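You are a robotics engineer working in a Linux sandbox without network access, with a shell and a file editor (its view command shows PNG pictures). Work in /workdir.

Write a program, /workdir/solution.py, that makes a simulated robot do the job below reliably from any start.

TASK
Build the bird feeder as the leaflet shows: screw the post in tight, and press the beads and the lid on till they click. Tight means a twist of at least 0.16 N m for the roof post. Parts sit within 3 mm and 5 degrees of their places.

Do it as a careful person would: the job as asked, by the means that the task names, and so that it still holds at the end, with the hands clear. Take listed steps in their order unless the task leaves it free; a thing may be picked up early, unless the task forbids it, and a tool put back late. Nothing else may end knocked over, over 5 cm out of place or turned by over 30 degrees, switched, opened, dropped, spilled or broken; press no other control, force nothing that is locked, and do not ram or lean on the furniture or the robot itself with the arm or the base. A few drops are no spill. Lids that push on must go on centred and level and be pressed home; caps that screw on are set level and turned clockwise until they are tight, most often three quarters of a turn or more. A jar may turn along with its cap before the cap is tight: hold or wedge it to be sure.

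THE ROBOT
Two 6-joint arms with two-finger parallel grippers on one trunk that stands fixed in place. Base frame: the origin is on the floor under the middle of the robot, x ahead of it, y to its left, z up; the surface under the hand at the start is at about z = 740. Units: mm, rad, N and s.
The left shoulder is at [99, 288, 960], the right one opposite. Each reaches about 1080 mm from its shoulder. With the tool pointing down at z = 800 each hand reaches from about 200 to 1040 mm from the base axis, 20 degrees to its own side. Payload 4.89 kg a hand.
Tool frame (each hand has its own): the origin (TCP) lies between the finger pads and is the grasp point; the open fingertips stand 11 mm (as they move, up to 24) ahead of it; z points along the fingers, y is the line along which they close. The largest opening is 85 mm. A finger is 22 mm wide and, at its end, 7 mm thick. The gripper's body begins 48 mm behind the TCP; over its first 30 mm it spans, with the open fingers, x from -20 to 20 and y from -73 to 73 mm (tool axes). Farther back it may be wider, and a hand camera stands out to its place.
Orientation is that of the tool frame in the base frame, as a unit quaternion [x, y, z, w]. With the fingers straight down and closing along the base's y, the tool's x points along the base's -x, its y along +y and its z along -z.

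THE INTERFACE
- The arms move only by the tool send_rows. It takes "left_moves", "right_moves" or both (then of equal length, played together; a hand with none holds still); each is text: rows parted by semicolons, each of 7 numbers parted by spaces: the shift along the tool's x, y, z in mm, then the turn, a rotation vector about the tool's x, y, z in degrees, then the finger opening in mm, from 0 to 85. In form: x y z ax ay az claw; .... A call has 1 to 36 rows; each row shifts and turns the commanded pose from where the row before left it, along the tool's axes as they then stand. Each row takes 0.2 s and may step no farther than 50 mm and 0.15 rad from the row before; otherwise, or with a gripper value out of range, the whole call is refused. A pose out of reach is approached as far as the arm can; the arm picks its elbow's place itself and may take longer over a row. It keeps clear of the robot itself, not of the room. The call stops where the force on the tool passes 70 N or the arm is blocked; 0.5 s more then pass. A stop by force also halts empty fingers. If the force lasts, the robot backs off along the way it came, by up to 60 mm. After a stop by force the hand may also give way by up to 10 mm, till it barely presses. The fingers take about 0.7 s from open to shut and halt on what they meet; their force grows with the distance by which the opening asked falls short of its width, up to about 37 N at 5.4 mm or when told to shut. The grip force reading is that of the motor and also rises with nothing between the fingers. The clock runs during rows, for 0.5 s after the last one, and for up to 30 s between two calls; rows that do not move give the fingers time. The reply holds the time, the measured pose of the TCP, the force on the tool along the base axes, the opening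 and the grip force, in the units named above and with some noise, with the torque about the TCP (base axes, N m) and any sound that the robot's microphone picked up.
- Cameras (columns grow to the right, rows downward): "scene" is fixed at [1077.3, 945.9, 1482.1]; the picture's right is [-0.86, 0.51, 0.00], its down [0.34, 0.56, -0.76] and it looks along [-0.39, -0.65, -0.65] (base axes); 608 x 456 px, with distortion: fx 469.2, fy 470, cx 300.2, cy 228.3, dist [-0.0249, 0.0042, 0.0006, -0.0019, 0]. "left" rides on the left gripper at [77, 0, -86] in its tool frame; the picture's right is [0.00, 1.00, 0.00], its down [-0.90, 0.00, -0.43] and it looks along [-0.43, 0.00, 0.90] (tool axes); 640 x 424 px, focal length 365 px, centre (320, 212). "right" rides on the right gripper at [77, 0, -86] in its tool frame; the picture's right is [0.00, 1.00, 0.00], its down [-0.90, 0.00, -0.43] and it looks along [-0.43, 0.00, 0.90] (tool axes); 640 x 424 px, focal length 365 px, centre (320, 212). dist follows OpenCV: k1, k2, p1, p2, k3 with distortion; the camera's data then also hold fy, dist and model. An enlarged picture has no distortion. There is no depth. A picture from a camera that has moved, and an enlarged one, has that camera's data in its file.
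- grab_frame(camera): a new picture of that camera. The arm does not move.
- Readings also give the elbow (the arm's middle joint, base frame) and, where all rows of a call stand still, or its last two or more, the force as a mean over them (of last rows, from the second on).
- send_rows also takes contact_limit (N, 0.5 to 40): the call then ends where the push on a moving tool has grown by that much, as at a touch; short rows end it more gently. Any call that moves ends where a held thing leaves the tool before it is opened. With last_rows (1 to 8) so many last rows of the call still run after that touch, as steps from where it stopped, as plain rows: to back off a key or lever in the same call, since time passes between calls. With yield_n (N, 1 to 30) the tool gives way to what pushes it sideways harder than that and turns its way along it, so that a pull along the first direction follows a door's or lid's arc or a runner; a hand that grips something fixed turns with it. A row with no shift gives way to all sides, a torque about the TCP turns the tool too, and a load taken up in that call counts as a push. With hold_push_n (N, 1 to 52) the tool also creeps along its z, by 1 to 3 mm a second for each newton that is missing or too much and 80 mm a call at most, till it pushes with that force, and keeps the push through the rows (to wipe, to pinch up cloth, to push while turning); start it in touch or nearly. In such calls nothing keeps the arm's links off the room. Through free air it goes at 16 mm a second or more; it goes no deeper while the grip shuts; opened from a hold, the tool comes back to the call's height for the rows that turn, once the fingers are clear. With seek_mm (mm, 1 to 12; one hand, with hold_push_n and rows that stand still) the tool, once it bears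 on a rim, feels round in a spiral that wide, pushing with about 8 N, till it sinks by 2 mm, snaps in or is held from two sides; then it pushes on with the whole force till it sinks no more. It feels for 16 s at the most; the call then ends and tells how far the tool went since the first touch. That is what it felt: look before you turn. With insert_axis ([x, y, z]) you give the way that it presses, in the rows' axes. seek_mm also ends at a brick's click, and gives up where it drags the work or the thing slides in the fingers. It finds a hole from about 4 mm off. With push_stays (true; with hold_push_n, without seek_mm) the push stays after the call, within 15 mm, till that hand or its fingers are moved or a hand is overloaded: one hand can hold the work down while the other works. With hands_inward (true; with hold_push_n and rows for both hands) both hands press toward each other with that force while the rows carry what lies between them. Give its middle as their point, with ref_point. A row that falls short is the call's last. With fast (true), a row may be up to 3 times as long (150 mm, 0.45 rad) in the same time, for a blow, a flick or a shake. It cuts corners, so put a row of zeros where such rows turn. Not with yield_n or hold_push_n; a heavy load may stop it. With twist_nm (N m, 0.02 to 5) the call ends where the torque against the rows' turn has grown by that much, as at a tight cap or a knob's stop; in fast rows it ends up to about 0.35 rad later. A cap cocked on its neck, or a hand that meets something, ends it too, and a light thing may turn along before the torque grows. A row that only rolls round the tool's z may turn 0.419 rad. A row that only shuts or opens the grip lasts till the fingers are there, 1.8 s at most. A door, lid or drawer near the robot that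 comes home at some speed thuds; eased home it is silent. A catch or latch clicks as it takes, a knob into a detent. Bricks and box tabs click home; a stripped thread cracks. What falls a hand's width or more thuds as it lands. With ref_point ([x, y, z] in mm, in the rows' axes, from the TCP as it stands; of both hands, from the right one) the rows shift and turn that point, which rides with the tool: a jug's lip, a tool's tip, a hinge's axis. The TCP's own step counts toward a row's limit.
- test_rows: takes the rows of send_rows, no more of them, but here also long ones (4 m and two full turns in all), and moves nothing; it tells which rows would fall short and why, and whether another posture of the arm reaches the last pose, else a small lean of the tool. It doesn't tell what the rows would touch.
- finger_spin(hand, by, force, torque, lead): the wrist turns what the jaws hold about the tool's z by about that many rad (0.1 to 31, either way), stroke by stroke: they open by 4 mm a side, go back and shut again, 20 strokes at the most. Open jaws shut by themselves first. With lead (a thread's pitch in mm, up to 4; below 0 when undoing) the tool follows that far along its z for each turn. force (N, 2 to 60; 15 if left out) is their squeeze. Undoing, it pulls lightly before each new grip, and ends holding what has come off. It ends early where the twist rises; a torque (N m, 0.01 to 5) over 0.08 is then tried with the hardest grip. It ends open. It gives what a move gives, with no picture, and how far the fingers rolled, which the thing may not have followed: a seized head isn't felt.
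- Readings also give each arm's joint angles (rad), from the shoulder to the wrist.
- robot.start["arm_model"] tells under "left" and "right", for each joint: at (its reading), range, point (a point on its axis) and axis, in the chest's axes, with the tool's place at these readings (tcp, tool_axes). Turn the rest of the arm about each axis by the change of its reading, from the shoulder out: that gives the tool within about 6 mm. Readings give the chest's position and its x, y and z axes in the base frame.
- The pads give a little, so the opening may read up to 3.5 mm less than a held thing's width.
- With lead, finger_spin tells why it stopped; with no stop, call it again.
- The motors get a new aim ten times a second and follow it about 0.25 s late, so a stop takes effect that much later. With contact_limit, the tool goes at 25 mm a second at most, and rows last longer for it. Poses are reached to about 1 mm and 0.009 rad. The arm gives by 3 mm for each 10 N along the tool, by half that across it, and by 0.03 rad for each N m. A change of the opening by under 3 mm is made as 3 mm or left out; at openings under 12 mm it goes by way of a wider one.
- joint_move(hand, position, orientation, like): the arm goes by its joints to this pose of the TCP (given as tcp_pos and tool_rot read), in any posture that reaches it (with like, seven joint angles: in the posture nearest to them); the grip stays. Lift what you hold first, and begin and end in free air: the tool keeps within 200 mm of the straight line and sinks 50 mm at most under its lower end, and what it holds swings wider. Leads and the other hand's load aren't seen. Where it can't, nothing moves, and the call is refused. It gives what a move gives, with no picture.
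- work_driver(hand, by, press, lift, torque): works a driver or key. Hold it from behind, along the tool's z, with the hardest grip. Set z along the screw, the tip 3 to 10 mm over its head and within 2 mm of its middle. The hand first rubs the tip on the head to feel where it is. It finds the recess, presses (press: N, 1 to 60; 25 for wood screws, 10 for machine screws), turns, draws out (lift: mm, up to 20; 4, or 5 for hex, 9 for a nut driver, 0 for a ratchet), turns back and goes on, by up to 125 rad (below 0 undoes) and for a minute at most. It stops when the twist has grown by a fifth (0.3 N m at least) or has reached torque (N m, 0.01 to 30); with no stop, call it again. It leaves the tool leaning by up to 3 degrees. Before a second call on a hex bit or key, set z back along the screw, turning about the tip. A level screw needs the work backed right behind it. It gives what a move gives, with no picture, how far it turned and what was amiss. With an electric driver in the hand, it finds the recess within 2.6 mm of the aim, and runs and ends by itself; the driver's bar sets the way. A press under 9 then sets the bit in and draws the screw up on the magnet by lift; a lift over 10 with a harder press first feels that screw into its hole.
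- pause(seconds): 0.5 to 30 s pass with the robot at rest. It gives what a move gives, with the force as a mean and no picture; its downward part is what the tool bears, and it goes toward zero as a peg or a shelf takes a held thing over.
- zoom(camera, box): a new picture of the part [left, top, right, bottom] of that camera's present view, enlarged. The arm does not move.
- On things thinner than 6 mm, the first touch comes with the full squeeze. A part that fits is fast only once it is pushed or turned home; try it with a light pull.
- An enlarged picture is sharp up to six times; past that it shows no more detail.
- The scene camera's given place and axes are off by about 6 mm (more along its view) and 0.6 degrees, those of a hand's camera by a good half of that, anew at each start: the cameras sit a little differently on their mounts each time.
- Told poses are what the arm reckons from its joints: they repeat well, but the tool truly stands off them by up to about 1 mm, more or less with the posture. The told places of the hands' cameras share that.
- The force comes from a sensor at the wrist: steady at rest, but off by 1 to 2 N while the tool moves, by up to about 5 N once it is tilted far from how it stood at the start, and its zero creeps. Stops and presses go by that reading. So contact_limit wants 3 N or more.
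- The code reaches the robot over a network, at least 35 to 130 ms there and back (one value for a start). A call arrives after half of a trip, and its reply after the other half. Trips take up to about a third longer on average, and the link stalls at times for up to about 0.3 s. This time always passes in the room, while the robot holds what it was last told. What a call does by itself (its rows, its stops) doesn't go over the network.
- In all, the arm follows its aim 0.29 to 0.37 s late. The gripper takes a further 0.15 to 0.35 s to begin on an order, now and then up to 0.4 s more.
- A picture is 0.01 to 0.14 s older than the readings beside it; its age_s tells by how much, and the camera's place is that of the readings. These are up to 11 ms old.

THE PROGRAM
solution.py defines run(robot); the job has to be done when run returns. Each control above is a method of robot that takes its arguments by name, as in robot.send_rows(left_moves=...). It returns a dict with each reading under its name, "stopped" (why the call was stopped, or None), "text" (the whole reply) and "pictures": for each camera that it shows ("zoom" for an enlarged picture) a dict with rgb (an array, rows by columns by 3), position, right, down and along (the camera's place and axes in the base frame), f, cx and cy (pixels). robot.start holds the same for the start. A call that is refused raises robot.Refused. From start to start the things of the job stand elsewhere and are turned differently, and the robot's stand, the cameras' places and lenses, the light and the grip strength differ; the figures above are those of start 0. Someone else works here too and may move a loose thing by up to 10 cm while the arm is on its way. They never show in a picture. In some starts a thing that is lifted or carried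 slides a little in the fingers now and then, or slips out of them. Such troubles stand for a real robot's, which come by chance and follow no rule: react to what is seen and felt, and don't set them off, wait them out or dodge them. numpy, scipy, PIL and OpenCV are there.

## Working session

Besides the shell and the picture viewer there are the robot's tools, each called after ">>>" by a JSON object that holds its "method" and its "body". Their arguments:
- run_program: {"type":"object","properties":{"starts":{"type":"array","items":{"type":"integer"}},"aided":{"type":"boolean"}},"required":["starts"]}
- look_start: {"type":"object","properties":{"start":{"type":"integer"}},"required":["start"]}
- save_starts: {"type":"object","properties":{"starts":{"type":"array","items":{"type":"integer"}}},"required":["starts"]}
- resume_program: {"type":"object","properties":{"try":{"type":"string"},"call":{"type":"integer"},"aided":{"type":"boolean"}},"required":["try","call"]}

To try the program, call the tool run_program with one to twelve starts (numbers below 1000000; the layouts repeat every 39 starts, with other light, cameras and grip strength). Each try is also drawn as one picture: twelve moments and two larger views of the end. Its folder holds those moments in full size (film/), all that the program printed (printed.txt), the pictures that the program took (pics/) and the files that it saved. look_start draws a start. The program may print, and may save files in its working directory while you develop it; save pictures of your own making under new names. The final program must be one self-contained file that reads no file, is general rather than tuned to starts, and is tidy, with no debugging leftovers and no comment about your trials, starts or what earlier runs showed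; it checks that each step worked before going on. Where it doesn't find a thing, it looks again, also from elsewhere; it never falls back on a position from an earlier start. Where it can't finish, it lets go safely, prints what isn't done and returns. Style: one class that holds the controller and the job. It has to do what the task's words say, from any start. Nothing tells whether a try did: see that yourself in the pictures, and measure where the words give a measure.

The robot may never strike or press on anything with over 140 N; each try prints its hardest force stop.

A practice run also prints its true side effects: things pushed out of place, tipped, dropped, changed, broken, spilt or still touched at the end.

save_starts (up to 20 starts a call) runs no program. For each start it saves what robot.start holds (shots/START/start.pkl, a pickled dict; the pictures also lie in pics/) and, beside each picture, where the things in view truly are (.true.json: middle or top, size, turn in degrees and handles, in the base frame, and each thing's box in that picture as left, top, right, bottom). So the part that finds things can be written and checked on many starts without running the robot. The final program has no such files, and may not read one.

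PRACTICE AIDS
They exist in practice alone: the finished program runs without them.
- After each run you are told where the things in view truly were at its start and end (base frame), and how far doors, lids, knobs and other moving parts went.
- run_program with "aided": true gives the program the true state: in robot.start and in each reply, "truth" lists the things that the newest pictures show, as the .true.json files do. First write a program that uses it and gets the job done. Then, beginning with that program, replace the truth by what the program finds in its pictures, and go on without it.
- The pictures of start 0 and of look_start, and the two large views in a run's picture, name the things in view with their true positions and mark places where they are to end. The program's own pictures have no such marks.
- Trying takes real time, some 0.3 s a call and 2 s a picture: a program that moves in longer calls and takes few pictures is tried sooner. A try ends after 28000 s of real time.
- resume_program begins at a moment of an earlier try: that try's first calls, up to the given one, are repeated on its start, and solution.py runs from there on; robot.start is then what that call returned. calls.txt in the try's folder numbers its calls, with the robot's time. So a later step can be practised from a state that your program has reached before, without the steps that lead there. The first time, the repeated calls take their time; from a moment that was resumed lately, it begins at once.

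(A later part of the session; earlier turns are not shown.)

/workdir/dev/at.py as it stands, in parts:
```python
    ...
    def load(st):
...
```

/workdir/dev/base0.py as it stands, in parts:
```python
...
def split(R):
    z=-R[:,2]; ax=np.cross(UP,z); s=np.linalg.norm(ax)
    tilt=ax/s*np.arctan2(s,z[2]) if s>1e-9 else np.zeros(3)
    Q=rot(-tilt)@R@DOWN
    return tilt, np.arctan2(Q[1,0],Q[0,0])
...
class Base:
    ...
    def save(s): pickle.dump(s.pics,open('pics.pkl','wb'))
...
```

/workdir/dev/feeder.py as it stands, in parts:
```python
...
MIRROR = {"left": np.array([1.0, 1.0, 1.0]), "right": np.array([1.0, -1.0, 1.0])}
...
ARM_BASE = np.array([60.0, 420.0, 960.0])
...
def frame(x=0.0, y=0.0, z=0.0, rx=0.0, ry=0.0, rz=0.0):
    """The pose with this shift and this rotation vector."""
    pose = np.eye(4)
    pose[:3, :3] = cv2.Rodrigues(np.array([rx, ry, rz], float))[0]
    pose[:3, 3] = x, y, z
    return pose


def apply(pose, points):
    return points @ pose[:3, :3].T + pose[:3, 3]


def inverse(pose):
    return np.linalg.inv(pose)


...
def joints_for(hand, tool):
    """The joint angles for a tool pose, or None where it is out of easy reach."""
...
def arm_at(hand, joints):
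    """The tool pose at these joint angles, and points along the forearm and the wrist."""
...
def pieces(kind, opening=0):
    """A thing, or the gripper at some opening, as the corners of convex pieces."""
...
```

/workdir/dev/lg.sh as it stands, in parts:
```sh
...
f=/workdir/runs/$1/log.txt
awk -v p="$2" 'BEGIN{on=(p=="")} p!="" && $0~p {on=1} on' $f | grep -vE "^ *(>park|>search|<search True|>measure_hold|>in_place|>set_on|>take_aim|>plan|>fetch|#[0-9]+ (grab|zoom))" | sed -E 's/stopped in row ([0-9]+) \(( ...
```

>>> {"method": "run_program", "body": {"starts": [66,105,144,248,287,67,70,72,74,75,76,77], "aided": false}}

```text
start 66: the program ran to its end; ended at 1167 s after 463 calls; force stops 0; side effects: none; picture: runs/048_start66/film.png
truly, at the start (base frame, mm): feeder board middle [896.0, -130.0, 780.0], turned -92.0 degrees; seed cup middle [761.0, 120.0, 763.0], turned -91.0 degrees; seed cup middle [660.0, -106.0, 763.0], turned -139.0 degrees; thread spool middle [858.0, 20.0, 754.0], turned 136.0 degrees; thread spool middle [777.0, -27.0, 754.0], turned -180.0 degrees; thread spool middle [724.0, -326.0, 754.0], turned -155.0 degrees; thread spool middle [756.0, -206.0, 754.0], turned -169.0 degrees; long rail middle [861.0, -287.0, 746.0], turned 7.0 degrees; long rail middle [899.0, -343.0, 746.0], turned 2.0 degrees; short rail middle [847.0, -407.0, 746.0], turned 172.0 degrees; short rail middle [1089.0, -443.0, 746.0], turned -152.0 degrees; roof post middle [661.0, 58.0, 752.0], turned 81.0 degrees; wooden bead middle [780.0, 276.0, 751.0], turned 109.0 degrees; wooden bead middle [1020.0, -226.0, 751.0], turned -179.0 degrees; wooden bead middle [926.0, 59.0, 751.0], turned 68.0 degrees; wooden bead middle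 [820.0, -468.0, 751.0], turned 170.0 degrees
truly, at the end (base frame, mm): feeder board middle [896.0, -129.0, 780.0], turned -93.0 degrees; seed cup middle [897.0, -82.0, 774.0], turned 175.0 degrees; seed cup middle [894.0, -175.0, 774.0], turned -96.0 degrees; thread spool middle [844.0, -42.0, 772.0], turned 59.0 degrees; thread spool middle [837.0, -211.0, 772.0], turned -176.0 degrees; thread spool middle [955.0, -46.0, 772.0], turned -130.0 degrees; thread spool middle [947.0, -216.0, 772.0], turned 174.0 degrees; long rail middle [840.0, -126.0, 792.0], turned 87.0 degrees; long rail middle [950.0, -131.0, 792.0], turned 87.0 degrees; short rail middle [891.0, -214.0, 804.0], turned 177.0 degrees; short rail middle [899.0, -44.0, 804.0], turned 177.0 degrees; roof post middle [896.0, -129.0, 826.0], turned 134.0 degrees; wooden bead middle [954.0, -46.0, 821.0], turned 63.0 degrees; wooden bead middle [845.0, -41.0, 821.0], turned -166.0 degrees; wooden bead middle [837.0, -211.0, 821.0], turned 49.0 degrees; wooden bead middle [946.0, -216.0, 821.0], turned -177.0 degrees
The bird feeder is built.

start 105: the program ran to its end; ended at 1113 s after 424 calls; force stops 0; side effects: none; picture: runs/048_start105/film.png
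truly, at the start (base frame, mm): feeder board middle [896.0, -130.0, 780.0], turned -92.0 degrees; seed cup middle [761.0, 120.0, 763.0], turned -91.0 degrees; seed cup middle [660.0, -106.0, 763.0], turned -139.0 degrees; thread spool middle [858.0, 20.0, 754.0], turned 136.0 degrees; thread spool middle [777.0, -27.0, 754.0], turned -180.0 degrees; thread spool middle [724.0, -326.0, 754.0], turned -155.0 degrees; thread spool middle [756.0, -206.0, 754.0], turned -169.0 degrees; long rail middle [861.0, -287.0, 746.0], turned 7.0 degrees; long rail middle [899.0, -343.0, 746.0], turned 2.0 degrees; short rail middle [847.0, -407.0, 746.0], turned 172.0 degrees; short rail middle [1089.0, -443.0, 746.0], turned -152.0 degrees; roof post middle [661.0, 58.0, 752.0], turned 81.0 degrees; wooden bead middle [780.0, 276.0, 751.0], turned 109.0 degrees; wooden bead middle [1020.0, -226.0, 751.0], turned -179.0 degrees; wooden bead middle [926.0, 59.0, 751.0], turned 68.0 degrees; wooden bead middle [820.0, -468.0, 751.0], turned 170.0 degrees
truly, at the end (base frame, mm): feeder board middle [896.0, -130.0, 780.0], turned -93.0 degrees; seed cup middle [898.0, -84.0, 774.0], turned 175.0 degrees; seed cup middle [894.0, -176.0, 774.0], turned -96.0 degrees; thread spool middle [845.0, -43.0, 772.0], turned 59.0 degrees; thread spool middle [837.0, -212.0, 772.0], turned -176.0 degrees; thread spool middle [954.0, -48.0, 772.0], turned -131.0 degrees; thread spool middle [946.0, -217.0, 772.0], turned 174.0 degrees; long rail middle [841.0, -128.0, 792.0], turned 87.0 degrees; long rail middle [951.0, -132.0, 792.0], turned 88.0 degrees; short rail middle [891.0, -214.0, 804.0], turned 177.0 degrees; short rail middle [899.0, -45.0, 804.0], turned 177.0 degrees; roof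 post middle [896.0, -130.0, 826.0], turned 92.0 degrees; wooden bead middle [955.0, -48.0, 821.0], turned 63.0 degrees; wooden bead middle [845.0, -42.0, 821.0], turned -166.0 degrees; wooden bead middle [837.0, -212.0, 821.0], turned 50.0 degrees; wooden bead middle [946.0, -218.0, 821.0], turned -177.0 degrees
The bird feeder is built.

start 144: the program ran to its end; ended at 1138 s after 422 calls; force stops 0; side effects: bf bead1 on the floor; picture: runs/048_start144/film.png
truly, at the start (base frame, mm): feeder board middle [896.0, -130.0, 780.0], turned -92.0 degrees; seed cup middle [761.0, 120.0, 763.0], turned -91.0 degrees; seed cup middle [660.0, -106.0, 763.0], turned -139.0 degrees; thread spool middle [858.0, 20.0, 754.0], turned 136.0 degrees; thread spool middle [777.0, -27.0, 754.0], turned -180.0 degrees; thread spool middle [724.0, -326.0, 754.0], turned -155.0 degrees; thread spool middle [756.0, -206.0, 754.0], turned -169.0 degrees; long rail middle [861.0, -287.0, 746.0], turned 7.0 degrees; long rail middle [899.0, -343.0, 746.0], turned 2.0 degrees; short rail middle [847.0, -407.0, 746.0], turned 172.0 degrees; short rail middle [1089.0, -443.0, 746.0], turned -152.0 degrees; roof post middle [661.0, 58.0, 752.0], turned 81.0 degrees; wooden bead middle [780.0, 276.0, 751.0], turned 109.0 degrees; wooden bead middle [1020.0, -226.0, 751.0], turned -179.0 degrees; wooden bead middle [926.0, 59.0, 751.0], turned 68.0 degrees; wooden bead middle [820.0, -468.0, 751.0], turned 170.0 degrees
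truly, at the end (base frame, mm): feeder board middle [897.0, -130.0, 780.0], turned -92.0 degrees; seed cup middle [898.0, -83.0, 774.0], turned 176.0 degrees; seed cup middle [897.0, -176.0, 774.0], turned -95.0 degrees; thread spool middle [845.0, -43.0, 772.0], turned 60.0 degrees; thread spool middle [840.0, -213.0, 772.0], turned -175.0 degrees; thread spool middle [955.0, -46.0, 772.0], turned -129.0 degrees; thread spool middle [950.0, -216.0, 772.0], turned -173.0 degrees; long rail middle [843.0, -129.0, 792.0], turned 88.0 degrees; long rail middle [952.0, -131.0, 792.0], turned 88.0 degrees; short rail middle [895.0, -215.0, 804.0], turned 178.0 degrees; short rail middle [899.0, -45.0, 804.0], turned 179.0 degrees; roof post middle [897.0, -130.0, 826.0], turned 140.0 degrees; wooden bead middle [780.0, 276.0, 751.0], turned 109.0 degrees; wooden bead middle [603.0, 279.0, 11.0], turned -172.0 degrees; wooden bead middle [926.0, 59.0, 751.0], turned 68.0 degrees; wooden bead middle [820.0, -468.0, 751.0], turned 170.0 degrees
Stopped: a bead is not to be seen. Not fitted: bead, lid.

start 248: the program ran to its end; ended at 746 s after 282 calls; force stops 0; side effects: none; picture: runs/048_start248/film.png
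truly, at the start (base frame, mm): feeder board middle [894.0, -122.0, 780.0], turned -82.0 degrees; seed cup middle [648.0, -12.0, 763.0], turned -177.0 degrees; seed cup middle [695.0, 81.0, 763.0], turned -58.0 degrees; thread spool middle [741.0, -206.0, 754.0], turned -47.0 degrees; thread spool middle [887.0, -462.0, 754.0], turned 120.0 degrees; thread spool middle [740.0, -137.0, 754.0], turned 98.0 degrees; thread spool middle [823.0, -447.0, 754.0], turned 89.0 degrees; long rail middle [661.0, -314.0, 746.0], turned 91.0 degrees; long rail middle [908.0, -338.0, 746.0], turned -7.0 degrees; short rail middle [942.0, -398.0, 746.0], turned -4.0 degrees; short rail middle [988.0, -475.0, 746.0], turned -27.0 degrees; roof post middle [742.0, 190.0, 754.0], turned 63.0 degrees; wooden bead middle [783.0, 294.0, 751.0], turned 73.0 degrees; wooden bead middle [734.0, -338.0, 751.0], turned 24.0 degrees; wooden bead middle [769.0, -422.0, 751.0], turned 31.0 degrees; wooden bead middle [688.0, -160.0, 751.0], turned 154.0 degrees
truly, at the end (base frame, mm): feeder board middle [893.0, -122.0, 780.0], turned -83.0 degrees; seed cup middle [899.0, -167.0, 774.0], turned -141.0 degrees; seed cup middle [713.0, 128.0, 763.0], turned -66.0 degrees; thread spool middle [741.0, -206.0, 754.0], turned -47.0 degrees; thread spool middle [887.0, -462.0, 754.0], turned 120.0 degrees; thread spool middle [740.0, -137.0, 754.0], turned 98.0 degrees; thread spool middle [823.0, -447.0, 754.0], turned 89.0 degrees; long rail middle [661.0, -314.0, 746.0], turned 91.0 degrees; long rail middle [908.0, -338.0, 746.0], turned -7.0 degrees; short rail middle [942.0, -398.0, 746.0], turned -4.0 degrees; short rail middle [988.0, -475.0, 746.0], turned -27.0 degrees; roof post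 middle [893.0, -122.0, 826.0], turned -145.0 degrees; wooden bead middle [783.0, 294.0, 751.0], turned 73.0 degrees; wooden bead middle [734.0, -338.0, 751.0], turned 24.0 degrees; wooden bead middle [769.0, -422.0, 751.0], turned 31.0 degrees; wooden bead middle [688.0, -160.0, 751.0], turned 154.0 degrees
Stopped: a cup could not be fitted. Not fitted: cup, spool, long rail, short rail, bead, lid.

start 287: the program ran to its end; ended at 1066 s after 437 calls; force stops 0; side effects: none; picture: runs/048_start287/film.png
truly, at the start (base frame, mm): feeder board middle [894.0, -122.0, 780.0], turned -82.0 degrees; seed cup middle [648.0, -12.0, 763.0], turned -177.0 degrees; seed cup middle [695.0, 81.0, 763.0], turned -58.0 degrees; thread spool middle [741.0, -206.0, 754.0], turned -47.0 degrees; thread spool middle [887.0, -462.0, 754.0], turned 120.0 degrees; thread spool middle [740.0, -137.0, 754.0], turned 98.0 degrees; thread spool middle [823.0, -447.0, 754.0], turned 89.0 degrees; long rail middle [661.0, -314.0, 746.0], turned 91.0 degrees; long rail middle [908.0, -338.0, 746.0], turned -7.0 degrees; short rail middle [942.0, -398.0, 746.0], turned -4.0 degrees; short rail middle [988.0, -475.0, 746.0], turned -27.0 degrees; roof post middle [742.0, 190.0, 754.0], turned 63.0 degrees; wooden bead middle [783.0, 294.0, 751.0], turned 73.0 degrees; wooden bead middle [734.0, -338.0, 751.0], turned 24.0 degrees; wooden bead middle [769.0, -422.0, 751.0], turned 31.0 degrees; wooden bead middle [688.0, -160.0, 751.0], turned 154.0 degrees
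truly, at the end (base frame, mm): feeder board middle [853.0, -136.0, 780.0], turned -81.0 degrees; seed cup middle [846.0, -90.0, 774.0], turned 101.0 degrees; seed cup middle [861.0, -182.0, 774.0], turned -19.0 degrees; thread spool middle [814.0, -228.0, 772.0], turned -7.0 degrees; thread spool middle [894.0, -44.0, 772.0], turned 175.0 degrees; thread spool middle [786.0, -61.0, 772.0], turned 62.0 degrees; long rail middle [908.0, -128.0, 792.0], turned 100.0 degrees; long rail middle [800.0, -146.0, 792.0], turned 100.0 degrees; short rail middle [867.0, -220.0, 804.0], turned 10.0 degrees; short rail middle [839.0, -52.0, 804.0], turned 10.0 degrees; roof post middle [853.0, -136.0, 826.0], turned 177.0 degrees; wooden bead middle [894.0, -43.0, 821.0], turned 37.0 degrees; wooden bead middle [813.0, -229.0, 821.0], turned 32.0 degrees; wooden bead middle [785.0, -61.0, 821.0], turned 149.0 degrees; pot lid middle [853.0, -136.0, 907.0], turned -110.0 degrees
The bird feeder is built.

start 67: the program ran to its end; ended at 1119 s after 422 calls; force stops 0; side effects: none; picture: runs/048_start67/film.png
truly, at the start (base frame, mm): feeder board middle [670.0, -182.0, 780.0], turned -179.0 degrees; seed cup middle [937.0, 6.0, 763.0], turned 10.0 degrees; seed cup middle [1022.0, 27.0, 763.0], turned 143.0 degrees; thread spool middle [770.0, -30.0, 754.0], turned 83.0 degrees; thread spool middle [709.0, -21.0, 754.0], turned -50.0 degrees; thread spool middle [637.0, -70.0, 754.0], turned 123.0 degrees; thread spool middle [498.0, 15.0, 754.0], turned 51.0 degrees; long rail middle [508.0, -188.0, 746.0], turned -90.0 degrees; long rail middle [430.0, -195.0, 746.0], turned -98.0 degrees; short rail middle [467.0, -35.0, 746.0],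 turned 178.0 degrees; short rail middle [323.0, -69.0, 746.0], turned 69.0 degrees; roof post middle [826.0, -144.0, 754.0], turned -9.0 degrees; wooden bead middle [819.0, -277.0, 751.0], turned -111.0 degrees; wooden bead middle [911.0, -67.0, 751.0], turned 6.0 degrees; wooden bead middle [642.0, 42.0, 751.0], turned -76.0 degrees; wooden bead middle [636.0, -293.0, 751.0], turned 31.0 degrees
truly, at the end (base frame, mm): feeder board middle [668.0, -182.0, 780.0], turned 179.0 degrees; seed cup middle [623.0, -179.0, 774.0], turned 9.0 degrees; seed cup middle [715.0, -182.0, 774.0], turned -99.0 degrees; thread spool middle [755.0, -129.0, 772.0], turned 67.0 degrees; thread spool middle [583.0, -235.0, 772.0], turned -8.0 degrees; thread spool middle [585.0, -125.0, 772.0], turned -13.0 degrees; thread spool middle [752.0, -239.0, 772.0], turned 125.0 degrees; long rail middle [667.0, -237.0, 792.0], turned -1.0 degrees; long rail middle [671.0, -126.0, 792.0], turned 178.0 degrees; short rail middle [583.0, -180.0, 804.0], turned -91.0 degrees; short rail middle [754.0, -184.0, 804.0], turned 89.0 degrees; roof post middle [668.0, -182.0, 826.0], turned 163.0 degrees; wooden bead middle [752.0, -239.0, 821.0], turned -38.0 degrees; wooden bead middle [755.0, -129.0, 821.0], turned 78.0 degrees; wooden bead middle [585.0, -124.0, 821.0], turned -19.0 degrees; wooden bead middle [582.0, -234.0, 821.0], turned 29.0 degrees
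The bird feeder is built.

start 70: the program ran to its end; ended at 1123 s after 413 calls; force stops 0; side effects: none; picture: runs/048_start70/film.png
truly, at the start (base frame, mm): feeder board middle [691.0, 296.0, 780.0], turned -132.0 degrees; seed cup middle [866.0, 690.0, 763.0], turned -177.0 degrees; seed cup middle [597.0, 462.0, 763.0], turned 59.0 degrees; thread spool middle [529.0, 229.0, 754.0], turned 8.0 degrees; thread spool middle [613.0, 134.0, 754.0], turned -148.0 degrees; thread spool middle [398.0, 142.0, 754.0], turned -61.0 degrees; thread spool middle [473.0, 44.0, 754.0], turned 46.0 degrees; long rail middle [419.0, 283.0, 746.0], turned 46.0 degrees; long rail middle [509.0, 162.0, 746.0], turned 137.0 degrees; short rail middle [610.0, 62.0, 746.0], turned 44.0 degrees; short rail middle [417.0, 88.0, 746.0], turned 50.0 degrees; roof post middle [802.0, 576.0, 754.0], turned 12.0 degrees; wooden bead middle [730.0, 154.0, 751.0], turned -46.0 degrees; wooden bead middle [553.0, 403.0, 751.0], turned -24.0 degrees; wooden bead middle [635.0, 544.0, 751.0], turned -105.0 degrees; wooden bead middle [339.0, 159.0, 751.0], turned 24.0 degrees
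truly, at the end (base frame, mm): feeder board middle [692.0, 294.0, 780.0], turned -132.0 degrees; seed cup middle [724.0, 327.0, 774.0], turned 145.0 degrees; seed cup middle [662.0, 259.0, 774.0], turned 62.0 degrees; thread spool middle [594.0, 268.0, 772.0], turned -4.0 degrees; thread spool middle [709.0, 394.0, 772.0], turned -118.0 degrees; thread spool middle [790.0, 320.0, 772.0], turned 40.0 degrees; long rail middle [733.0, 257.0, 792.0], turned 48.0 degrees; long rail middle [652.0, 331.0, 792.0], turned -132.0 degrees; short rail middle [635.0, 231.0, 804.0], turned -42.0 degrees; short rail middle [750.0, 357.0, 804.0], turned -42.0 degrees; roof post middle [692.0, 294.0, 826.0], turned 153.0 degrees; wooden bead middle [676.0, 194.0, 821.0], turned -74.0 degrees; wooden bead middle [594.0, 268.0, 821.0], turned -80.0 degrees; wooden bead middle [708.0, 394.0, 821.0], turned -177.0 degrees; wooden bead middle [790.0, 320.0, 821.0], turned 13.0 degrees; pot lid middle [692.0, 294.0, 907.0], turned 124.0 degrees
The bird feeder is built.

start 72: the program ran to its end; ended at 968 s after 382 calls; force stops 0; side effects: none; picture: runs/048_start72/film.png
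truly, at the start (base frame, mm): feeder board middle [682.0, 145.0, 780.0], turned -135.0 degrees; seed cup middle [992.0, 420.0, 763.0], turned 76.0 degrees; seed cup middle [913.0, 463.0, 763.0], turned -108.0 degrees; thread spool middle [698.0, -6.0, 754.0], turned 168.0 degrees; thread spool middle [564.0, 268.0, 754.0], turned 39.0 degrees; thread spool middle [475.0, 202.0, 754.0], turned -94.0 degrees; thread spool middle [512.0, 44.0, 754.0], turned -149.0 degrees; long rail middle [605.0, 8.0, 746.0], turned -45.0 degrees; long rail middle [461.0, 92.0, 746.0], turned -136.0 degrees; short rail middle [532.0, -104.0, 746.0], turned 97.0 degrees; short rail middle [512.0, -216.0, 746.0], turned 139.0 degrees; roof post middle [668.0, 297.0, 807.0], turned -135.0 degrees; wooden bead middle [655.0, 393.0, 751.0], turned 159.0 degrees; wooden bead middle [743.0, 20.0, 751.0], turned 85.0 degrees; wooden bead middle [338.0, 65.0, 751.0], turned -123.0 degrees; wooden bead middle [603.0, 242.0, 751.0], turned -33.0 degrees
truly, at the end (base frame, mm): feeder board middle [683.0, 145.0, 780.0], turned -135.0 degrees; seed cup middle [716.0, 178.0, 774.0], turned -47.0 degrees; seed cup middle [649.0, 111.0, 777.0], turned -105.0 degrees; thread spool middle [662.0, 46.0, 772.0], turned 133.0 degrees; thread spool middle [583.0, 125.0, 772.0], turned 24.0 degrees; thread spool middle [705.0, 245.0, 772.0], turned 106.0 degrees; long rail middle [722.0, 106.0, 792.0], turned 44.0 degrees; long rail middle [645.0, 185.0, 792.0], turned -135.0 degrees; short rail middle [623.0, 86.0, 804.0], turned 135.0 degrees; short rail middle [744.0, 206.0, 804.0], turned 135.0 degrees; roof post middle [683.0, 145.0, 826.0], turned -143.0 degrees; wooden bead middle [661.0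, 47.0, 821.0], turned 57.0 degrees; wooden bead middle [584.0, 125.0, 821.0], turned -139.0 degrees; wooden bead middle [705.0, 244.0, 821.0], turned -64.0 degrees; pot lid middle [683.0, 145.0, 907.0], turned 34.0 degrees
The bird feeder is built.

start 74: the program ran to its end; ended at 1012 s after 370 calls; force stops 0; side effects: none; picture: runs/048_start74/film.png
truly, at the start (base frame, mm): feeder board middle [813.0, 214.0, 780.0], turned -34.0 degrees; seed cup middle [869.0, 551.0, 763.0], turned -32.0 degrees; seed cup middle [1006.0, 609.0, 763.0], turned -120.0 degrees; thread spool middle [713.0, 442.0, 754.0], turned -143.0 degrees; thread spool middle [648.0, 317.0, 754.0], turned 150.0 degrees; thread spool middle [470.0, 61.0, 754.0], turned -131.0 degrees; thread spool middle [531.0, 97.0, 754.0], turned -58.0 degrees; long rail middle [610.0, 187.0, 746.0], turned 109.0 degrees; long rail middle [577.0, -124.0, 746.0], turned 127.0 degrees; short rail middle [566.0, -30.0, 746.0], turned -46.0 degrees; short rail middle [686.0, -54.0, 746.0], turned -133.0 degrees; roof post middle [752.0, 394.0, 754.0], turned -76.0 degrees; wooden bead middle [852.0, 461.0, 751.0], turned 106.0 degrees; wooden bead middle [717.0, 104.0, 751.0], turned -10.0 degrees; wooden bead middle [427.0, 169.0, 751.0], turned -108.0 degrees; wooden bead middle [504.0, 153.0, 751.0], turned 124.0 degrees
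truly, at the end (base frame, mm): feeder board middle [813.0, 214.0, 780.0], turned -35.0 degrees; seed cup middle [775.0, 241.0, 774.0], turned -52.0 degrees; seed cup middle [851.0, 188.0, 774.0], turned -20.0 degrees; thread spool middle [774.0, 308.0, 772.0], turned 107.0 degrees; thread spool middle [711.0, 217.0, 772.0], turned 176.0 degrees; thread spool middle [915.0, 210.0, 772.0], turned -62.0 degrees; long rail middle [783.0, 168.0, 792.0], turned 145.0 degrees; long rail middle [844.0, 259.0, 792.0], turned 146.0 degrees; short rail middle [744.0, 261.0, 804.0], turned 55.0 degrees; short rail middle [883.0, 165.0, 804.0], turned -125.0 degrees; roof post middle [813.0, 214.0, 826.0], turned 40.0 degrees; wooden bead middle [775.0, 307.0, 821.0], turned 146.0 degrees; wooden bead middle [712.0, 217.0, 821.0], turned 60.0 degrees; wooden bead middle [914.0, 210.0, 821.0], turned -38.0 degrees; pot lid middle [813.0, 213.0, 908.0], turned -122.0 degrees
The bird feeder is built.

start 75: the program ran to its end; ended at 940 s after 359 calls; force stops 0; side effects: none; picture: runs/048_start75/film.png
truly, at the start (base frame, mm): feeder board middle [749.0, 150.0, 780.0], turned 65.0 degrees; seed cup middle [768.0, 399.0, 763.0], turned 129.0 degrees; seed cup middle [864.0, 499.0, 763.0], turned -160.0 degrees; thread spool middle [657.0, 283.0, 754.0], turned 112.0 degrees; thread spool middle [444.0, 154.0, 754.0], turned -11.0 degrees; thread spool middle [374.0, 118.0, 754.0], turned -138.0 degrees; thread spool middle [314.0, 27.0, 754.0], turned -135.0 degrees; long rail middle [612.0, 9.0, 746.0], turned -52.0 degrees; long rail middle [520.0, 19.0, 746.0], turned -42.0 degrees; short rail middle [488.0, -75.0, 746.0], turned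 141.0 degrees; short rail middle [549.0, -238.0, 746.0], turned -52.0 degrees; roof post middle [507.0, 190.0, 807.0], turned -58.0 degrees; wooden bead middle [613.0, 249.0, 751.0], turned -166.0 degrees; wooden bead middle [571.0, 183.0, 751.0], turned -4.0 degrees; wooden bead middle [368.0, -31.0, 751.0], turned -59.0 degrees; wooden bead middle [397.0, -70.0, 751.0], turned -49.0 degrees
truly, at the end (base frame, mm): feeder board middle [749.0, 152.0, 780.0], turned 64.0 degrees; seed cup middle [770.0, 193.0, 774.0], turned 28.0 degrees; seed cup middle [729.0, 110.0, 774.0], turned -137.0 degrees; thread spool middle [736.0, 252.0, 772.0], turned 57.0 degrees; thread spool middle [662.0, 99.0, 772.0], turned 8.0 degrees; thread spool middle [762.0, 51.0, 772.0], turned -152.0 degrees; thread spool middle [836.0, 204.0, 772.0], turned -101.0 degrees; long rail middle [700.0, 176.0, 792.0], turned 64.0 degrees; long rail middle [799.0, 129.0, 792.0], turned 64.0 degrees; short rail middle [712.0, 76.0, 804.0], turned 154.0 degrees; short rail middle [785.0, 228.0, 804.0], turned -26.0 degrees; roof post middle [749.0, 152.0, 826.0], turned -48.0 degrees; wooden bead middle [736.0, 252.0, 821.0], turned 169.0 degrees; wooden bead middle [663.0, 99.0, 821.0], turned -14.0 degrees; wooden bead middle [836.0, 205.0, 821.0], turned -44.0 degrees; pot lid middle [749.0, 152.0, 907.0], turned 122.0 degrees
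The bird feeder is built.

start 76: the program ran to its end; ended at 1182 s after 467 calls; force stops 0; side effects: none; picture: runs/048_start76/film.png
truly, at the start (base frame, mm): feeder board middle [685.0, -180.0, 780.0], turned -180.0 degrees; seed cup middle [843.0, -78.0, 763.0], turned 146.0 degrees; seed cup middle [894.0, -289.0, 763.0], turned 19.0 degrees; thread spool middle [731.0, -44.0, 754.0], turned -158.0 degrees; thread spool middle [607.0, -37.0, 754.0], turned -151.0 degrees; thread spool middle [403.0, -261.0, 754.0], turned 108.0 degrees; thread spool middle [435.0, -10.0, 754.0], turned -108.0 degrees; long rail middle [531.0, -193.0, 746.0], turned -102.0 degrees; long rail middle [462.0, -206.0, 746.0], turned -94.0 degrees; short rail middle [369.0, -127.0, 746.0], turned 98.0 degrees; short rail middle [354.0, -375.0, 746.0], turned -74.0 degrees; roof post middle [774.0, -310.0, 755.0], turned 41.0 degrees; wooden bead middle [879.0, -163.0, 751.0], turned -25.0 degrees; wooden bead middle [908.0, 1.0, 751.0], turned 9.0 degrees; wooden bead middle [316.0, -106.0, 751.0], turned -138.0 degrees; wooden bead middle [527.0, 5.0, 751.0], turned 161.0 degrees
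truly, at the end (base frame, mm): feeder board middle [686.0, -182.0, 780.0], turned 179.0 degrees; seed cup middle [640.0, -181.0, 774.0], turned 160.0 degrees; seed cup middle [732.0, -182.0, 774.0], turned 167.0 degrees; thread spool middle [772.0, -128.0, 772.0], turned -97.0 degrees; thread spool middle [601.0, -125.0, 772.0], turned 118.0 degrees; thread spool middle [600.0, -235.0, 772.0], turned 173.0 degrees; thread spool middle [770.0, -239.0, 772.0], turned -11.0 degrees; long rail middle [685.0, -237.0, 792.0], turned 179.0 degrees; long rail middle [687.0, -127.0, 792.0], turned 179.0 degrees; short rail middle [601.0, -181.0, 804.0], turned 89.0 degrees; short rail middle [771.0, -184.0, 804.0], turned 89.0 degrees; roof post middle [686.0, -182.0, 826.0], turned -179.0 degrees; wooden bead middle [772.0, -128.0, 821.0], turned 50.0 degrees; wooden bead middle [770.0, -238.0, 821.0], turned 82.0 degrees; wooden bead middle [600.0, -236.0, 821.0], turned -77.0 degrees; wooden bead middle [602.0, -126.0, 821.0], turned -141.0 degrees
The bird feeder is built.

start 77: the program ran to its end; ended at 1033 s after 385 calls; force stops 0; side effects: none; picture: runs/048_start77/film.png
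truly, at the start (base frame, mm): feeder board middle [667.0, 148.0, 780.0], turned -52.0 degrees; seed cup middle [742.0, 385.0, 763.0], turned -48.0 degrees; seed cup middle [751.0, 478.0, 763.0], turned 59.0 degrees; thread spool middle [299.0, -2.0, 754.0], turned -94.0 degrees; thread spool middle [387.0, 86.0, 754.0], turned -49.0 degrees; thread spool middle [420.0, -87.0, 754.0], turned 86.0 degrees; thread spool middle [512.0, 214.0, 754.0], turned -82.0 degrees; long rail middle [589.0, -9.0, 746.0], turned -45.0 degrees; long rail middle [556.0, -59.0, 746.0], turned -45.0 degrees; short rail middle [521.0, -121.0, 746.0], turned -43.0 degrees; short rail middle [504.0, -177.0, 746.0], turned -51.0 degrees; roof post middle [930.0, 438.0, 754.0], turned 169.0 degrees; wooden bead middle [626.0, 349.0, 751.0], turned -123.0 degrees; wooden bead middle [674.0, 311.0, 751.0], turned -122.0 degrees; wooden bead middle [842.0, 106.0, 751.0], turned -105.0 degrees; wooden bead middle [582.0, 281.0, 751.0], turned -75.0 degrees
truly, at the end (base frame, mm): feeder board middle [668.0, 148.0, 780.0], turned -52.0 degrees; seed cup middle [641.0, 185.0, 774.0], turned -84.0 degrees; seed cup middle [697.0, 112.0, 774.0], turned 142.0 degrees; thread spool middle [660.0, 249.0, 772.0], turned 3.0 degrees; thread spool middle [678.0, 46.0, 772.0], turned 45.0 degrees; thread spool middle [764.0, 115.0, 772.0], turned 153.0 degrees; thread spool middle [573.0, 182.0, 772.0], turned -59.0 degrees; long rail middle [626.0, 114.0, 792.0], turned -52.0 degrees; long rail middle [713.0, 181.0, 792.0], turned -52.0 degrees; short rail middle [721.0, 81.0, 804.0], turned 38.0 degrees; short rail middle [617.0, 215.0, 804.0], turned 38.0 degrees; roof post middle [668.0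, 148.0, 826.0], turned 155.0 degrees; wooden bead middle [677.0, 47.0, 821.0], turned -85.0 degrees; wooden bead middle [573.0, 181.0, 821.0], turned -128.0 degrees; wooden bead middle [764.0, 115.0, 821.0], turned -53.0 degrees; wooden bead middle [660.0, 249.0, 821.0], turned -7.0 degrees
The bird feeder is built.
```

```bash
cd /workdir; python3 dev/summ.py 048 | cut -c1-330; c() { grep -vE "^ *(>park|>search|<search True|>measure_hold|>in_place|>take_aim|>plan|>fetch|>put_away|<put_away|.lose_held|#[0-9]+ (grab|zoom))" | sed -E 's/stopped in row ([0-9]+) \((left|right) hand\): /STOP\1 /; s/the force on the tool changed by as much as was asked.*/touch/; s/ \([0-9.]+s\)$//' | cut -c1-175; }; echo; awk '/>do_step cup/{f=1} />do_step spool/{exit} f' runs/048_start72/log.txt | c | grep -A14 ">set_on"; echo; awk '/>do_step cup/{f=1} f' runs/048_start248/log.txt | c | grep -v "^ *#" | sed -n '12,52p'
```

```text
048_start105 END cpu 111 | rearr post#24; fetch=None post#24; screw#133 T0.27 True; fetch=False cup#155; fetch=None lid#377; fetch=None lid#383; rearr lid#383; fetch=None lid#383 | The bird feeder is built.
048_start144 END cpu 159 | rearr post#25; fetch=None post#25; calibrate=False post#28; fetch=False post#28; rearr post#35; screw#153 T0.26 True; DROP bead#312; take_aim=False bead#312; set_on=None bead#312; NOISE#313; search=False bead#422 | Stopped: a bead is not to be seen. Not fitted: bead, lid.
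048_start248 END cpu 138 | rearr post#17; fetch=None post#17; fetch=None post#17; DROP post#23; set_down=False post#23; rearr post#31; fetch=None post#31; fetch=None post#31; rearr post#50; DROP post#76; take_aim=False post#76; set_on=None post#76; rearr post#84; screw#250 T0.25 True; fetch=False cup#280; fetch=None cup#280; fet
048_start287 END cpu 115 | rearr post#19; fetch=None post#19; fetch=None post#19; rearr post#32; screw#145 T0.24 True; seek cup#163[-0.3,1.2,-6.5]; fetch=None long rail#262; fetch=None long rail#272 | The bird feeder is built.
048_start66 END cpu 118 | rearr post#26; fetch=None post#26; fetch=None post#41; rearr post#59; screw#163 T0.27 True; seek short rail#317[1.4,-0.1,-22.3]; fetch=None lid#416; fetch=None lid#422; rearr lid#422; fetch=None lid#422 | The bird feeder is built.
048_start67 END cpu 121 | rearr post#27; fetch=None post#27; fetch=None post#27; rearr post#45; screw#121 T0.27 True; fetch=None cup#138; fetch=None cup#144; rearr cup#144; fetch=None cup#144; fetch=False spool#202 | The bird feeder is built.
048_start70 END cpu 154 | rearr post#33; fetch=False post#33; rearr post#39; screw#117 T0.31 True; DROP cup#141; fetch=False cup#143; rearr cup#151 | The bird feeder is built.
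048_start72 END cpu 117 | screw#93 T0.28 True; fetch=False cup#102 | The bird feeder is built.
048_start74 END cpu 100 | rearr post#21; screw#104 T0.28 True | The bird feeder is built.
048_start75 END cpu 98 | screw#88 T0.28 True | The bird feeder is built.
048_start76 END cpu 137 | STOP#8 the arm was blocked (forearm on somethin; STOP#11 the arm was blocked; the commanded pose ; STOP#12 the arm was blocked (forearm on somethin; rearr post#36; fetch=None post#36; fetch=None post#36; rearr post#53; screw#150 T0.26 True; fetch=False spool#231; DROP short rail#299; take_aim=False shor
048_start77 END cpu 118 | rearr post#35; fetch=None post#35; fetch=None post#35; rearr post#50; screw#130 T0.32 True | The bird feeder is built.

  >set_on cup<991.0 421.8 740.0 y15.0 t0.0>
    #116 l t335 n36  p[792.6, 262.6, 848.8] F[0.7, 0.9, -0.7] T-0.01 o47.2 
    #117 l t341 n25  p[716.1, 188.0, 824.6] F[1.6, 1.4, 1.1] T-0.02 o47.2 
    <measure_hold True cup d[0.96, -0.34, 0.56] rot[0.0, 0.5, -0.0]
   <take_aim True board<682.9 146.9 740.0 y44.7 t0.0>
   #120 l t344 n5  p[718.2, 185.1, 814.5] F[2.3, 1.9, 1.4] T-0.05 o47.2 
   #121 l t345 n5  p[717.3, 184.9, 814.2] F[1.6, 1.4, 1.2] T-0.01 o47.2 
   #122 l t347 n5  p[717.8, 185.0, 814.5] F[2.0, 1.6, 1.0] T-0.03 o47.2 
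   #123 l t350 n20 {'contact_limit': 4} p[717.5, 184.6, 803.6] F[2.1, 0.7, 2.3] T-0.03 o47.2 STOP15 touch
  <set_on <46.5 -0.0 11.0 y-150.0 t0.0> #123
  #124 l t352 n1  p[717.5, 184.6, 803.6] F[2.0, 1.4, 2.0] T-0.03 o58.0 
  #125 l t353 n4  p[717.8, 184.7, 859.1] F[1.9, 1.6, 1.5] T-0.04 o58.0 
  <in_place True board<682.9 147.0 740.0 y44.6 t0.0>
 <mount_part True #126
 >examine cup [916.94, 549.04, 763.0] cup<916.9 549.0 740.0 y0.0 t0.0>
--
  >set_on cup<915.7 548.8 740.0 y15.0 t0.0>
    #138 l t402 n36  p[636.0, 265.6, 842.5] F[-0.5, 0.1, -1.7] T-0.05 o47.2 
    #139 l t409 n35  p[644.9, 112.0, 823.1] F[-0.6, -0.7, -2.1] T-0.01 o47.2 
    <measure_hold True cup d[0.55, 0.9, 0.42] rot[0.0, 0.0, -0.0]
   <take_aim True board<682.3 146.7 740.0 y44.6 t0.0>
   #142 l t412 n5  p[644.6, 112.0, 813.8] F[-1.0, -0.8, -1.3] T0.0 o47.2 
   #143 l t414 n5  p[644.5, 112.0, 813.8] F[-0.8, -0.3, -1.6] T-0.03 o47.2 
   #144 l t415 n5  p[644.4, 111.0, 812.8] F[-1.1, -0.7, -1.4] T-0.01 o46.8 
   #145 l t417 n5  p[644.2, 112.0, 814.5] F[-0.8, -0.5, -1.6] T-0.02 o46.8 
   #146 l t420 n20 {'contact_limit': 4} p[644.4, 112.1, 806.4] F[-0.5, -0.3, -0.7] T-0.03 o46.8 STOP12 touch
   #147 l t422 n11 {'contact_limit': 10} p[644.1, 111.8, 806.2] F[-1.1, -0.6, 0.0] T-0.03 o46.8 STOP7 touch
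  <set_on <-46.5 -0.0 11.0 y-30.0 t0.0> #147
  #148 l t423 n1  p[644.1, 111.9, 806.2] F[-0.3, -0.7, -1.1] T0.0 o58.0 
  #149 l t424 n4  p[644.0, 111.9, 860.7] F[-0.5, -0.9, -1.5] T0.0 o58.0 
  <in_place True board<682.7 146.7 740.0 y44.7 t0.0>

 <examine True #274 cup [693, 81, 763] t0
 >mount_part cup<693.4 80.6 740.0 y0.0 t0.0>
   <plan [<693.4 80.6 740.0 y30.0 t0.0>,<-5.7 0.0 51.8 y0.0 t152.0>] #274
    >forget cup<693.1 80.1 739.9 y29.9 t0.2>
  <fetch False #280
 <mount_part False #280
 >examine cup [2969.62, 1687.58, 763.0] cup<2969.6 1687.6 740.0 y0.0 t0.0>
  >overlook [2969.62, 1687.58, 763.0]
 <examine True #280 cup [2970, 1688, 763] t0
 >mount_part cup<2969.6 1687.6 740.0 y0.0 t0.0>
   <plan None #280
  <fetch None #280
 <mount_part None #280
 >make_way cup<2969.6 1687.6 740.0 y0.0 t0.0>
  >overlook [890.21, -121.58, 740.0]
  >overlook [2969.62, 1687.58, 740.0]
 <make_way False #282
 >examine cup [2969.62, 1687.58, 763.0] cup<2969.6 1687.6 740.0 y0.0 t0.0>
  >overlook [2969.62, 1687.58, 763.0]
 <examine True #282 cup [2970, 1688, 763] t0
 >mount_part cup<2969.6 1687.6 740.0 y0.0 t0.0>
   <plan None #282
  <fetch None #282
 <mount_part None #282
 >make_way cup<2969.6 1687.6 740.0 y0.0 t0.0>
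  >can_seat cup<2969.6 1687.6 740.0 y0.0 t0.0>
  <can_seat True #282
  >rearrange cup<2969.6 1687.6 740.0 y0.0 t0.0>
    <plan None #282
   <fetch None #282
    <plan None #282
   <fetch None #282
  <rearrange None #282
  >clear_round cup<2969.6 1687.6 740.0 y0.0 t0.0>
  <clear_round None #282
  >nudge cup<2969.6 1687.6 740.0 y0.0 t0.0>
  <nudge None #282
  >pull_board f [30,45,80]
   >helpful_pull f [30,45,80]
   <helpful_pull None #282
  <pull_board None #282
```

```bash
cd /workdir && sed -n '1,200p' runs/048_start76/log.txt | awk '/#16 /{exit} 1' | grep -vE ">park|>add|grab" | cut -c1-330; grep -l "was blocked" runs/0[2-4]*/log.txt; echo; grep -B8 -A8 "#312 " runs/048_start144/log.txt | grep -E "#|plan|forget" | cut -c1-260; python3 - <<'E'
import glob,os
from PIL import Image
def pic(d,c):
    calls=[int(l.split()[0]) for l in open(d+'/calls.txt') if 'grab_frame' in l or 'zoom' in l]
    P=[f for f in sorted(glob.glob(d+'/pics/*.png')) if not os.path.basename(f).startswith('000')]
    return Image.open(dict(zip(calls,P))[min(calls,key=lambda x:abs(x-c))]).convert('RGB')
M=Image.new('RGB',(1280,880))
M.paste(pic('/workdir/runs/048_start72',150),(0,0))
print(sorted(os.listdir('/workdir/runs/048_start76/film')))
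F=sorted(glob.glob('/workdir/runs/048_start76/film/*'))
M.paste(pic('/workdir/runs/048_start72',157),(640,0)); M.paste(Image.open(F[0]),(0,424)); M.paste(Image.open(F[1]),(640,424))
M.save('/workdir/tmp/m48.png')
E
```

```text
>get_bearings
 >search f
 <search True #0 (0.0s)
 >overlook [798.41, -213.02, 740.0] -0.52
   #1 l t7 n19  p[340.1, 419.7, 1119.9] F[0.1, -0.4, 0.3] T-0.02 o85.3 
  #2 r t11 n13  p[650.6, -175.0, 1082.5] F[-0.2, 0.2, 0.2] T0.02 o85.3 
  >forget bead<651.9 -537.0 740.0 y0.0 t0.0>
 >overlook [798.41, -213.02, 740.0] 0.52
  #4 r t16 n14  p[691.1, -323.3, 1082.4] F[-0.1, 0.7, 0.7] T-0.01 o85.3 
 >overlook [652.39, -373.1, 740.0] 0.00
  #6 r t21 n11  p[500.0, -385.0, 1082.3] F[0.0, 0.1, 0.6] T0.0 o85.3 
 >search f
  >overlook [651.92, -537.04, 740.0] 0 480
   #8 r t25 n9  p[504.9, -458.6, 1083.1] F[0.2, 0.2, 0.0] T0.02 o85.3 the right forearm leant on something, up to 41 N | hardest press of base, trunk or arm so far: 32 N | stops so far: 1 | stopped in row 7 (right hand): the arm was blocked (forearm on something outside); the commanded pose is now the measured one
   #9 r t27 n9  p[437.9, -494.0, 1194.8] F[0.4, 0.2, 0.6] T0.01 o85.3 the right forearm leant on something, up to 6 N | hardest press of base, trunk or arm so far: 32 N | stops so far: 1
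  >overlook [1036.52, -210.08, 740.0] 0 480
   #11 r t30 n21  p[441.7, -493.7, 1198.4] F[-0.2, -0.1, 0.3] T0.03 o85.3 the right forearm leant on something, up to 24 N | hardest press of base, trunk or arm so far: 32 N | stops so far: 2 | stopped in row 4 (right hand): the arm was blocked; the commanded pose is now the measured one
   #12 r t32 n18  p[448.0, -492.4, 1202.8] F[-0.5, 0.0, 0.6] T0.02 o85.3 the right forearm leant on something, up to 38 N | hardest press of base, trunk or arm so far: 32 N | stops so far: 3 | stopped in row 4 (right hand): the arm was blocked (forearm on something outside); the commanded pose is now the measured one
    #13 r t34 n11  p[340.0, -420.3, 1119.5] F[-0.2, 0.1, 0.6] T0.03 o85.3 the right forearm leant on something, up to 14 N | hardest press of base, trunk or arm so far: 32 N | stops so far: 3
   #14 l t41 n29  p[817.6, -68.9, 1009.3] F[0.5, -0.8, 0.4] T0.0 o85.3 hardest press of base, trunk or arm so far: 32 N | stops so far: 3
  >overlook [603.53, -43.09, 740.0] 0 480
runs/048_start76/log.txt

   #307 r t818 n31  p[1012.9, -224.2, 823.5] F[-0.3, -0.5, 0.4] T0.03 o32.1 
   #308 grab_frame
   #309 r t822 n11 {'contact_limit': 6} p[1014.2, -224.7, 768.6] F[0.1, -0.5, 0.2] T0.03 o32.1 
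   #310 r t824 n1  p[1014.3, -224.7, 768.7] F[0.4, -0.6, 0.4] T0.03 o21.3 
   #311 r t825 n3  p[1014.5, -224.9, 808.7] F[0.1, 0.7, -0.7] T-0.05 o21.3 
  <fetch True #311 (1.0s)
    #312 r t833 n36  p[777.7, -271.9, 808.7] F[0.3, 0.5, -0.1] T-0.03 o0.0 stopped in row 31 (right hand): the held thing left the tool; the commanded pose is now the measured one
     >forget bead<784.4 -273.0 780.1 y-189.4 t0.2>
    <lose_held None #312 (0.0s)
    <lose_held None #312 (0.0s)
  <set_on None #312 (0.7s)
 <mount_part False #312 (1.7s)
  <lose_held None #312 (0.0s)
  <lose_held None #312 (0.0s)
 <put_away None #312 (0.0s)
   #313 r t840 n33  p[635.1, -303.4, 1082.6] F[0.3, 0.1, 0.3] T-0.02 o85.3 heard: thud, thud
   #314 grab_frame
 <search True #314 (1.2s)
['00_0s.png', '01_49s.png', '02_78s.png', '03_132s.png', '04_195s.png', '05_289s.png', '06_368s.png', '07_515s.png', '08_719s.png', '09_938s.png', '10_1040s.png', '11_1182s.png']
```

View /workdir/tmp/m48.png

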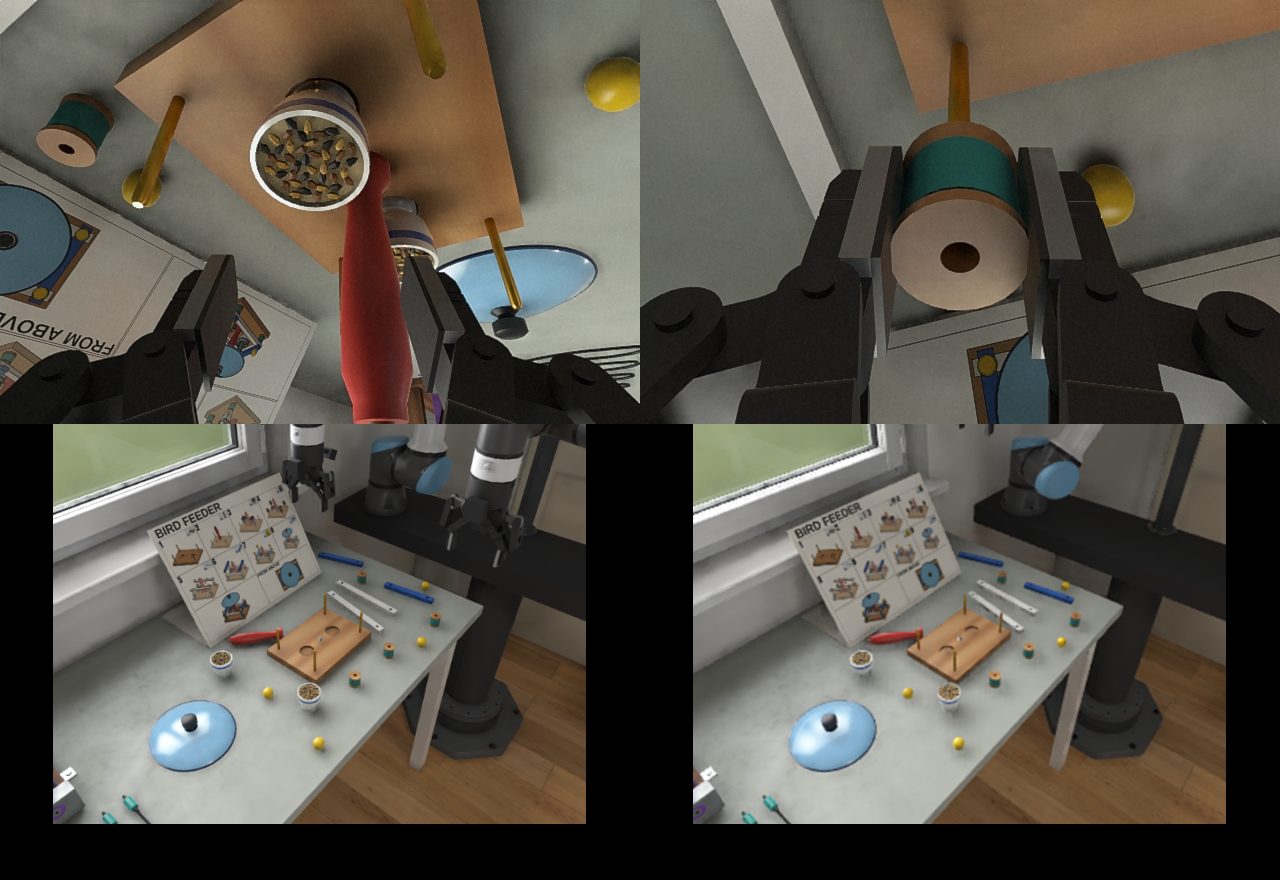

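```bash
cd /workdir/dev && grep -l "leant on" ../runs/*/log.txt; cat > t_wall.py <<'E'
import glob,pickle,sys,numpy as np,os
from feeder import *
rows=[]
for d in sorted(glob.glob('/workdir/runs/0[2-9][0-9]_*')):
    if not os.path.exists(d+'/states.pkl') or os.path.exists(d+'/resumed.pkl'): continue
    S=pickle.load(open(d+'/states.pkl','rb'))
    lf=[t[1] for t in S[-1]['after']['things'] if t[0]=='leaflet']
    if not lf: continue
    back=inverse(lf[0]); worst=(-1e9,); base=max(apply(back,ARM_BASE*MIRROR[h])[0] for h in MIRROR)
    part=max(apply(back,apply(t[1],np.vstack(pieces(t[0]))))[:,0].max() for t in S[min(len(S)-1,22)]['after']['things'] if t[0]!='leaflet')
    _,calls=pickle.load(open(d+'/calls.pkl','rb')); late=-1e9
    for i,(n,kw,r) in enumerate(calls):
        if n!='send_rows': continue
        h='left' if 'left_moves' in kw else 'right'
        tool=frame(*r[h+'_tcp_pos'],*Rotation.from_quat(r[h+'_tool_rot']).as_rotvec()); j=joints_for(h,tool)
        if j is None: continue
        p=apply(back,np.vstack([arm_at(h,j)[1],r[h+'_elbow']])); k=p[:,0].argmax()
        if 'leant' in r['text']: print('   leant',d[-11:],i+1,p[k].round(),k)
        worst=max(worst,(round(p[k,0]),i+1,int(k),round(p[k,2])))
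        if i>30: late=max(late,round(p[k,0]))
    rows.append((worst[0],d.split('/')[-1],worst[1:],'late',late,'base',round(base),'part',round(part)))
    del calls
rows.sort(reverse=True)
for r in rows[:22]: print(*r)
print(len(rows),'parts max',sorted(r[-1] for r in rows)[-8:],'base max',sorted(r[-3] for r in rows)[-8:])
E
timeout 570 python3 t_wall.py
```

```text
../runs/048_start76/log.txt
   leant 048_start76 8 [ 159. -331.  566.] 2
   leant 048_start76 9 [ 162. -409.  677.] 2
   leant 048_start76 11 [ 163. -405.  681.] 2
   leant 048_start76 12 [ 163. -398.  685.] 2
   leant 048_start76 13 [ 109. -461.  621.] 2
175 038_start59 (1, 5, 622) late 126 base -2 part 145
172 048_start67 (10, 2, 566) late 134 base 56 part 31
170 036_start20 (1, 5, 622) late 22 base -6 part 137
163 048_start76 (12, 2, 685) late 145 base 37 part 69
104 048_start70 (1, 5, 622) late -48 base -87 part -13
84 036_start22 (1, 5, 622) late -42 base -114 part 0
80 036_start24 (1, 5, 622) late -52 base -104 part 81
71 043_start91 (1, 5, 622) late 19 base -121 part -14
69 038_start63 (1, 5, 622) late -2 base -114 part 64
66 038_start61 (1, 5, 622) late 24 base -135 part -8
62 042_start64 (1, 5, 621) late -32 base -129 part 99
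61 031_start13 (1, 5, 622) late 11 base -131 part -25
55 033_start57 (1, 5, 622) late 36 base -136 part 39
46 033_start49 (212, 5, 266) late 46 base -200 part 62
46 032_start15 (211, 5, 402) late 46 base -206 part 87
44 043_start88 (233, 5, 307) late 44 base -191 part 59
43 031_start18 (223, 5, 339) late 43 base -166 part 34
42 021_start10 (212, 5, 321) late 42 base -203 part 57
41 026_start15 (703, 5, 496) late 41 base -188 part 92
37 036_start25 (1, 5, 622) late -34 base -156 part 58
36 033_start56 (1, 5, 622) late 13 base -155 part 135
35 038_start60 (43, 5, 247) late 35 base -238 part -2
120 parts max [101, 103, 110, 121, 135, 137, 145, 623] base max [-114, -114, -104, -87, -6, -2, 37, 56]
```

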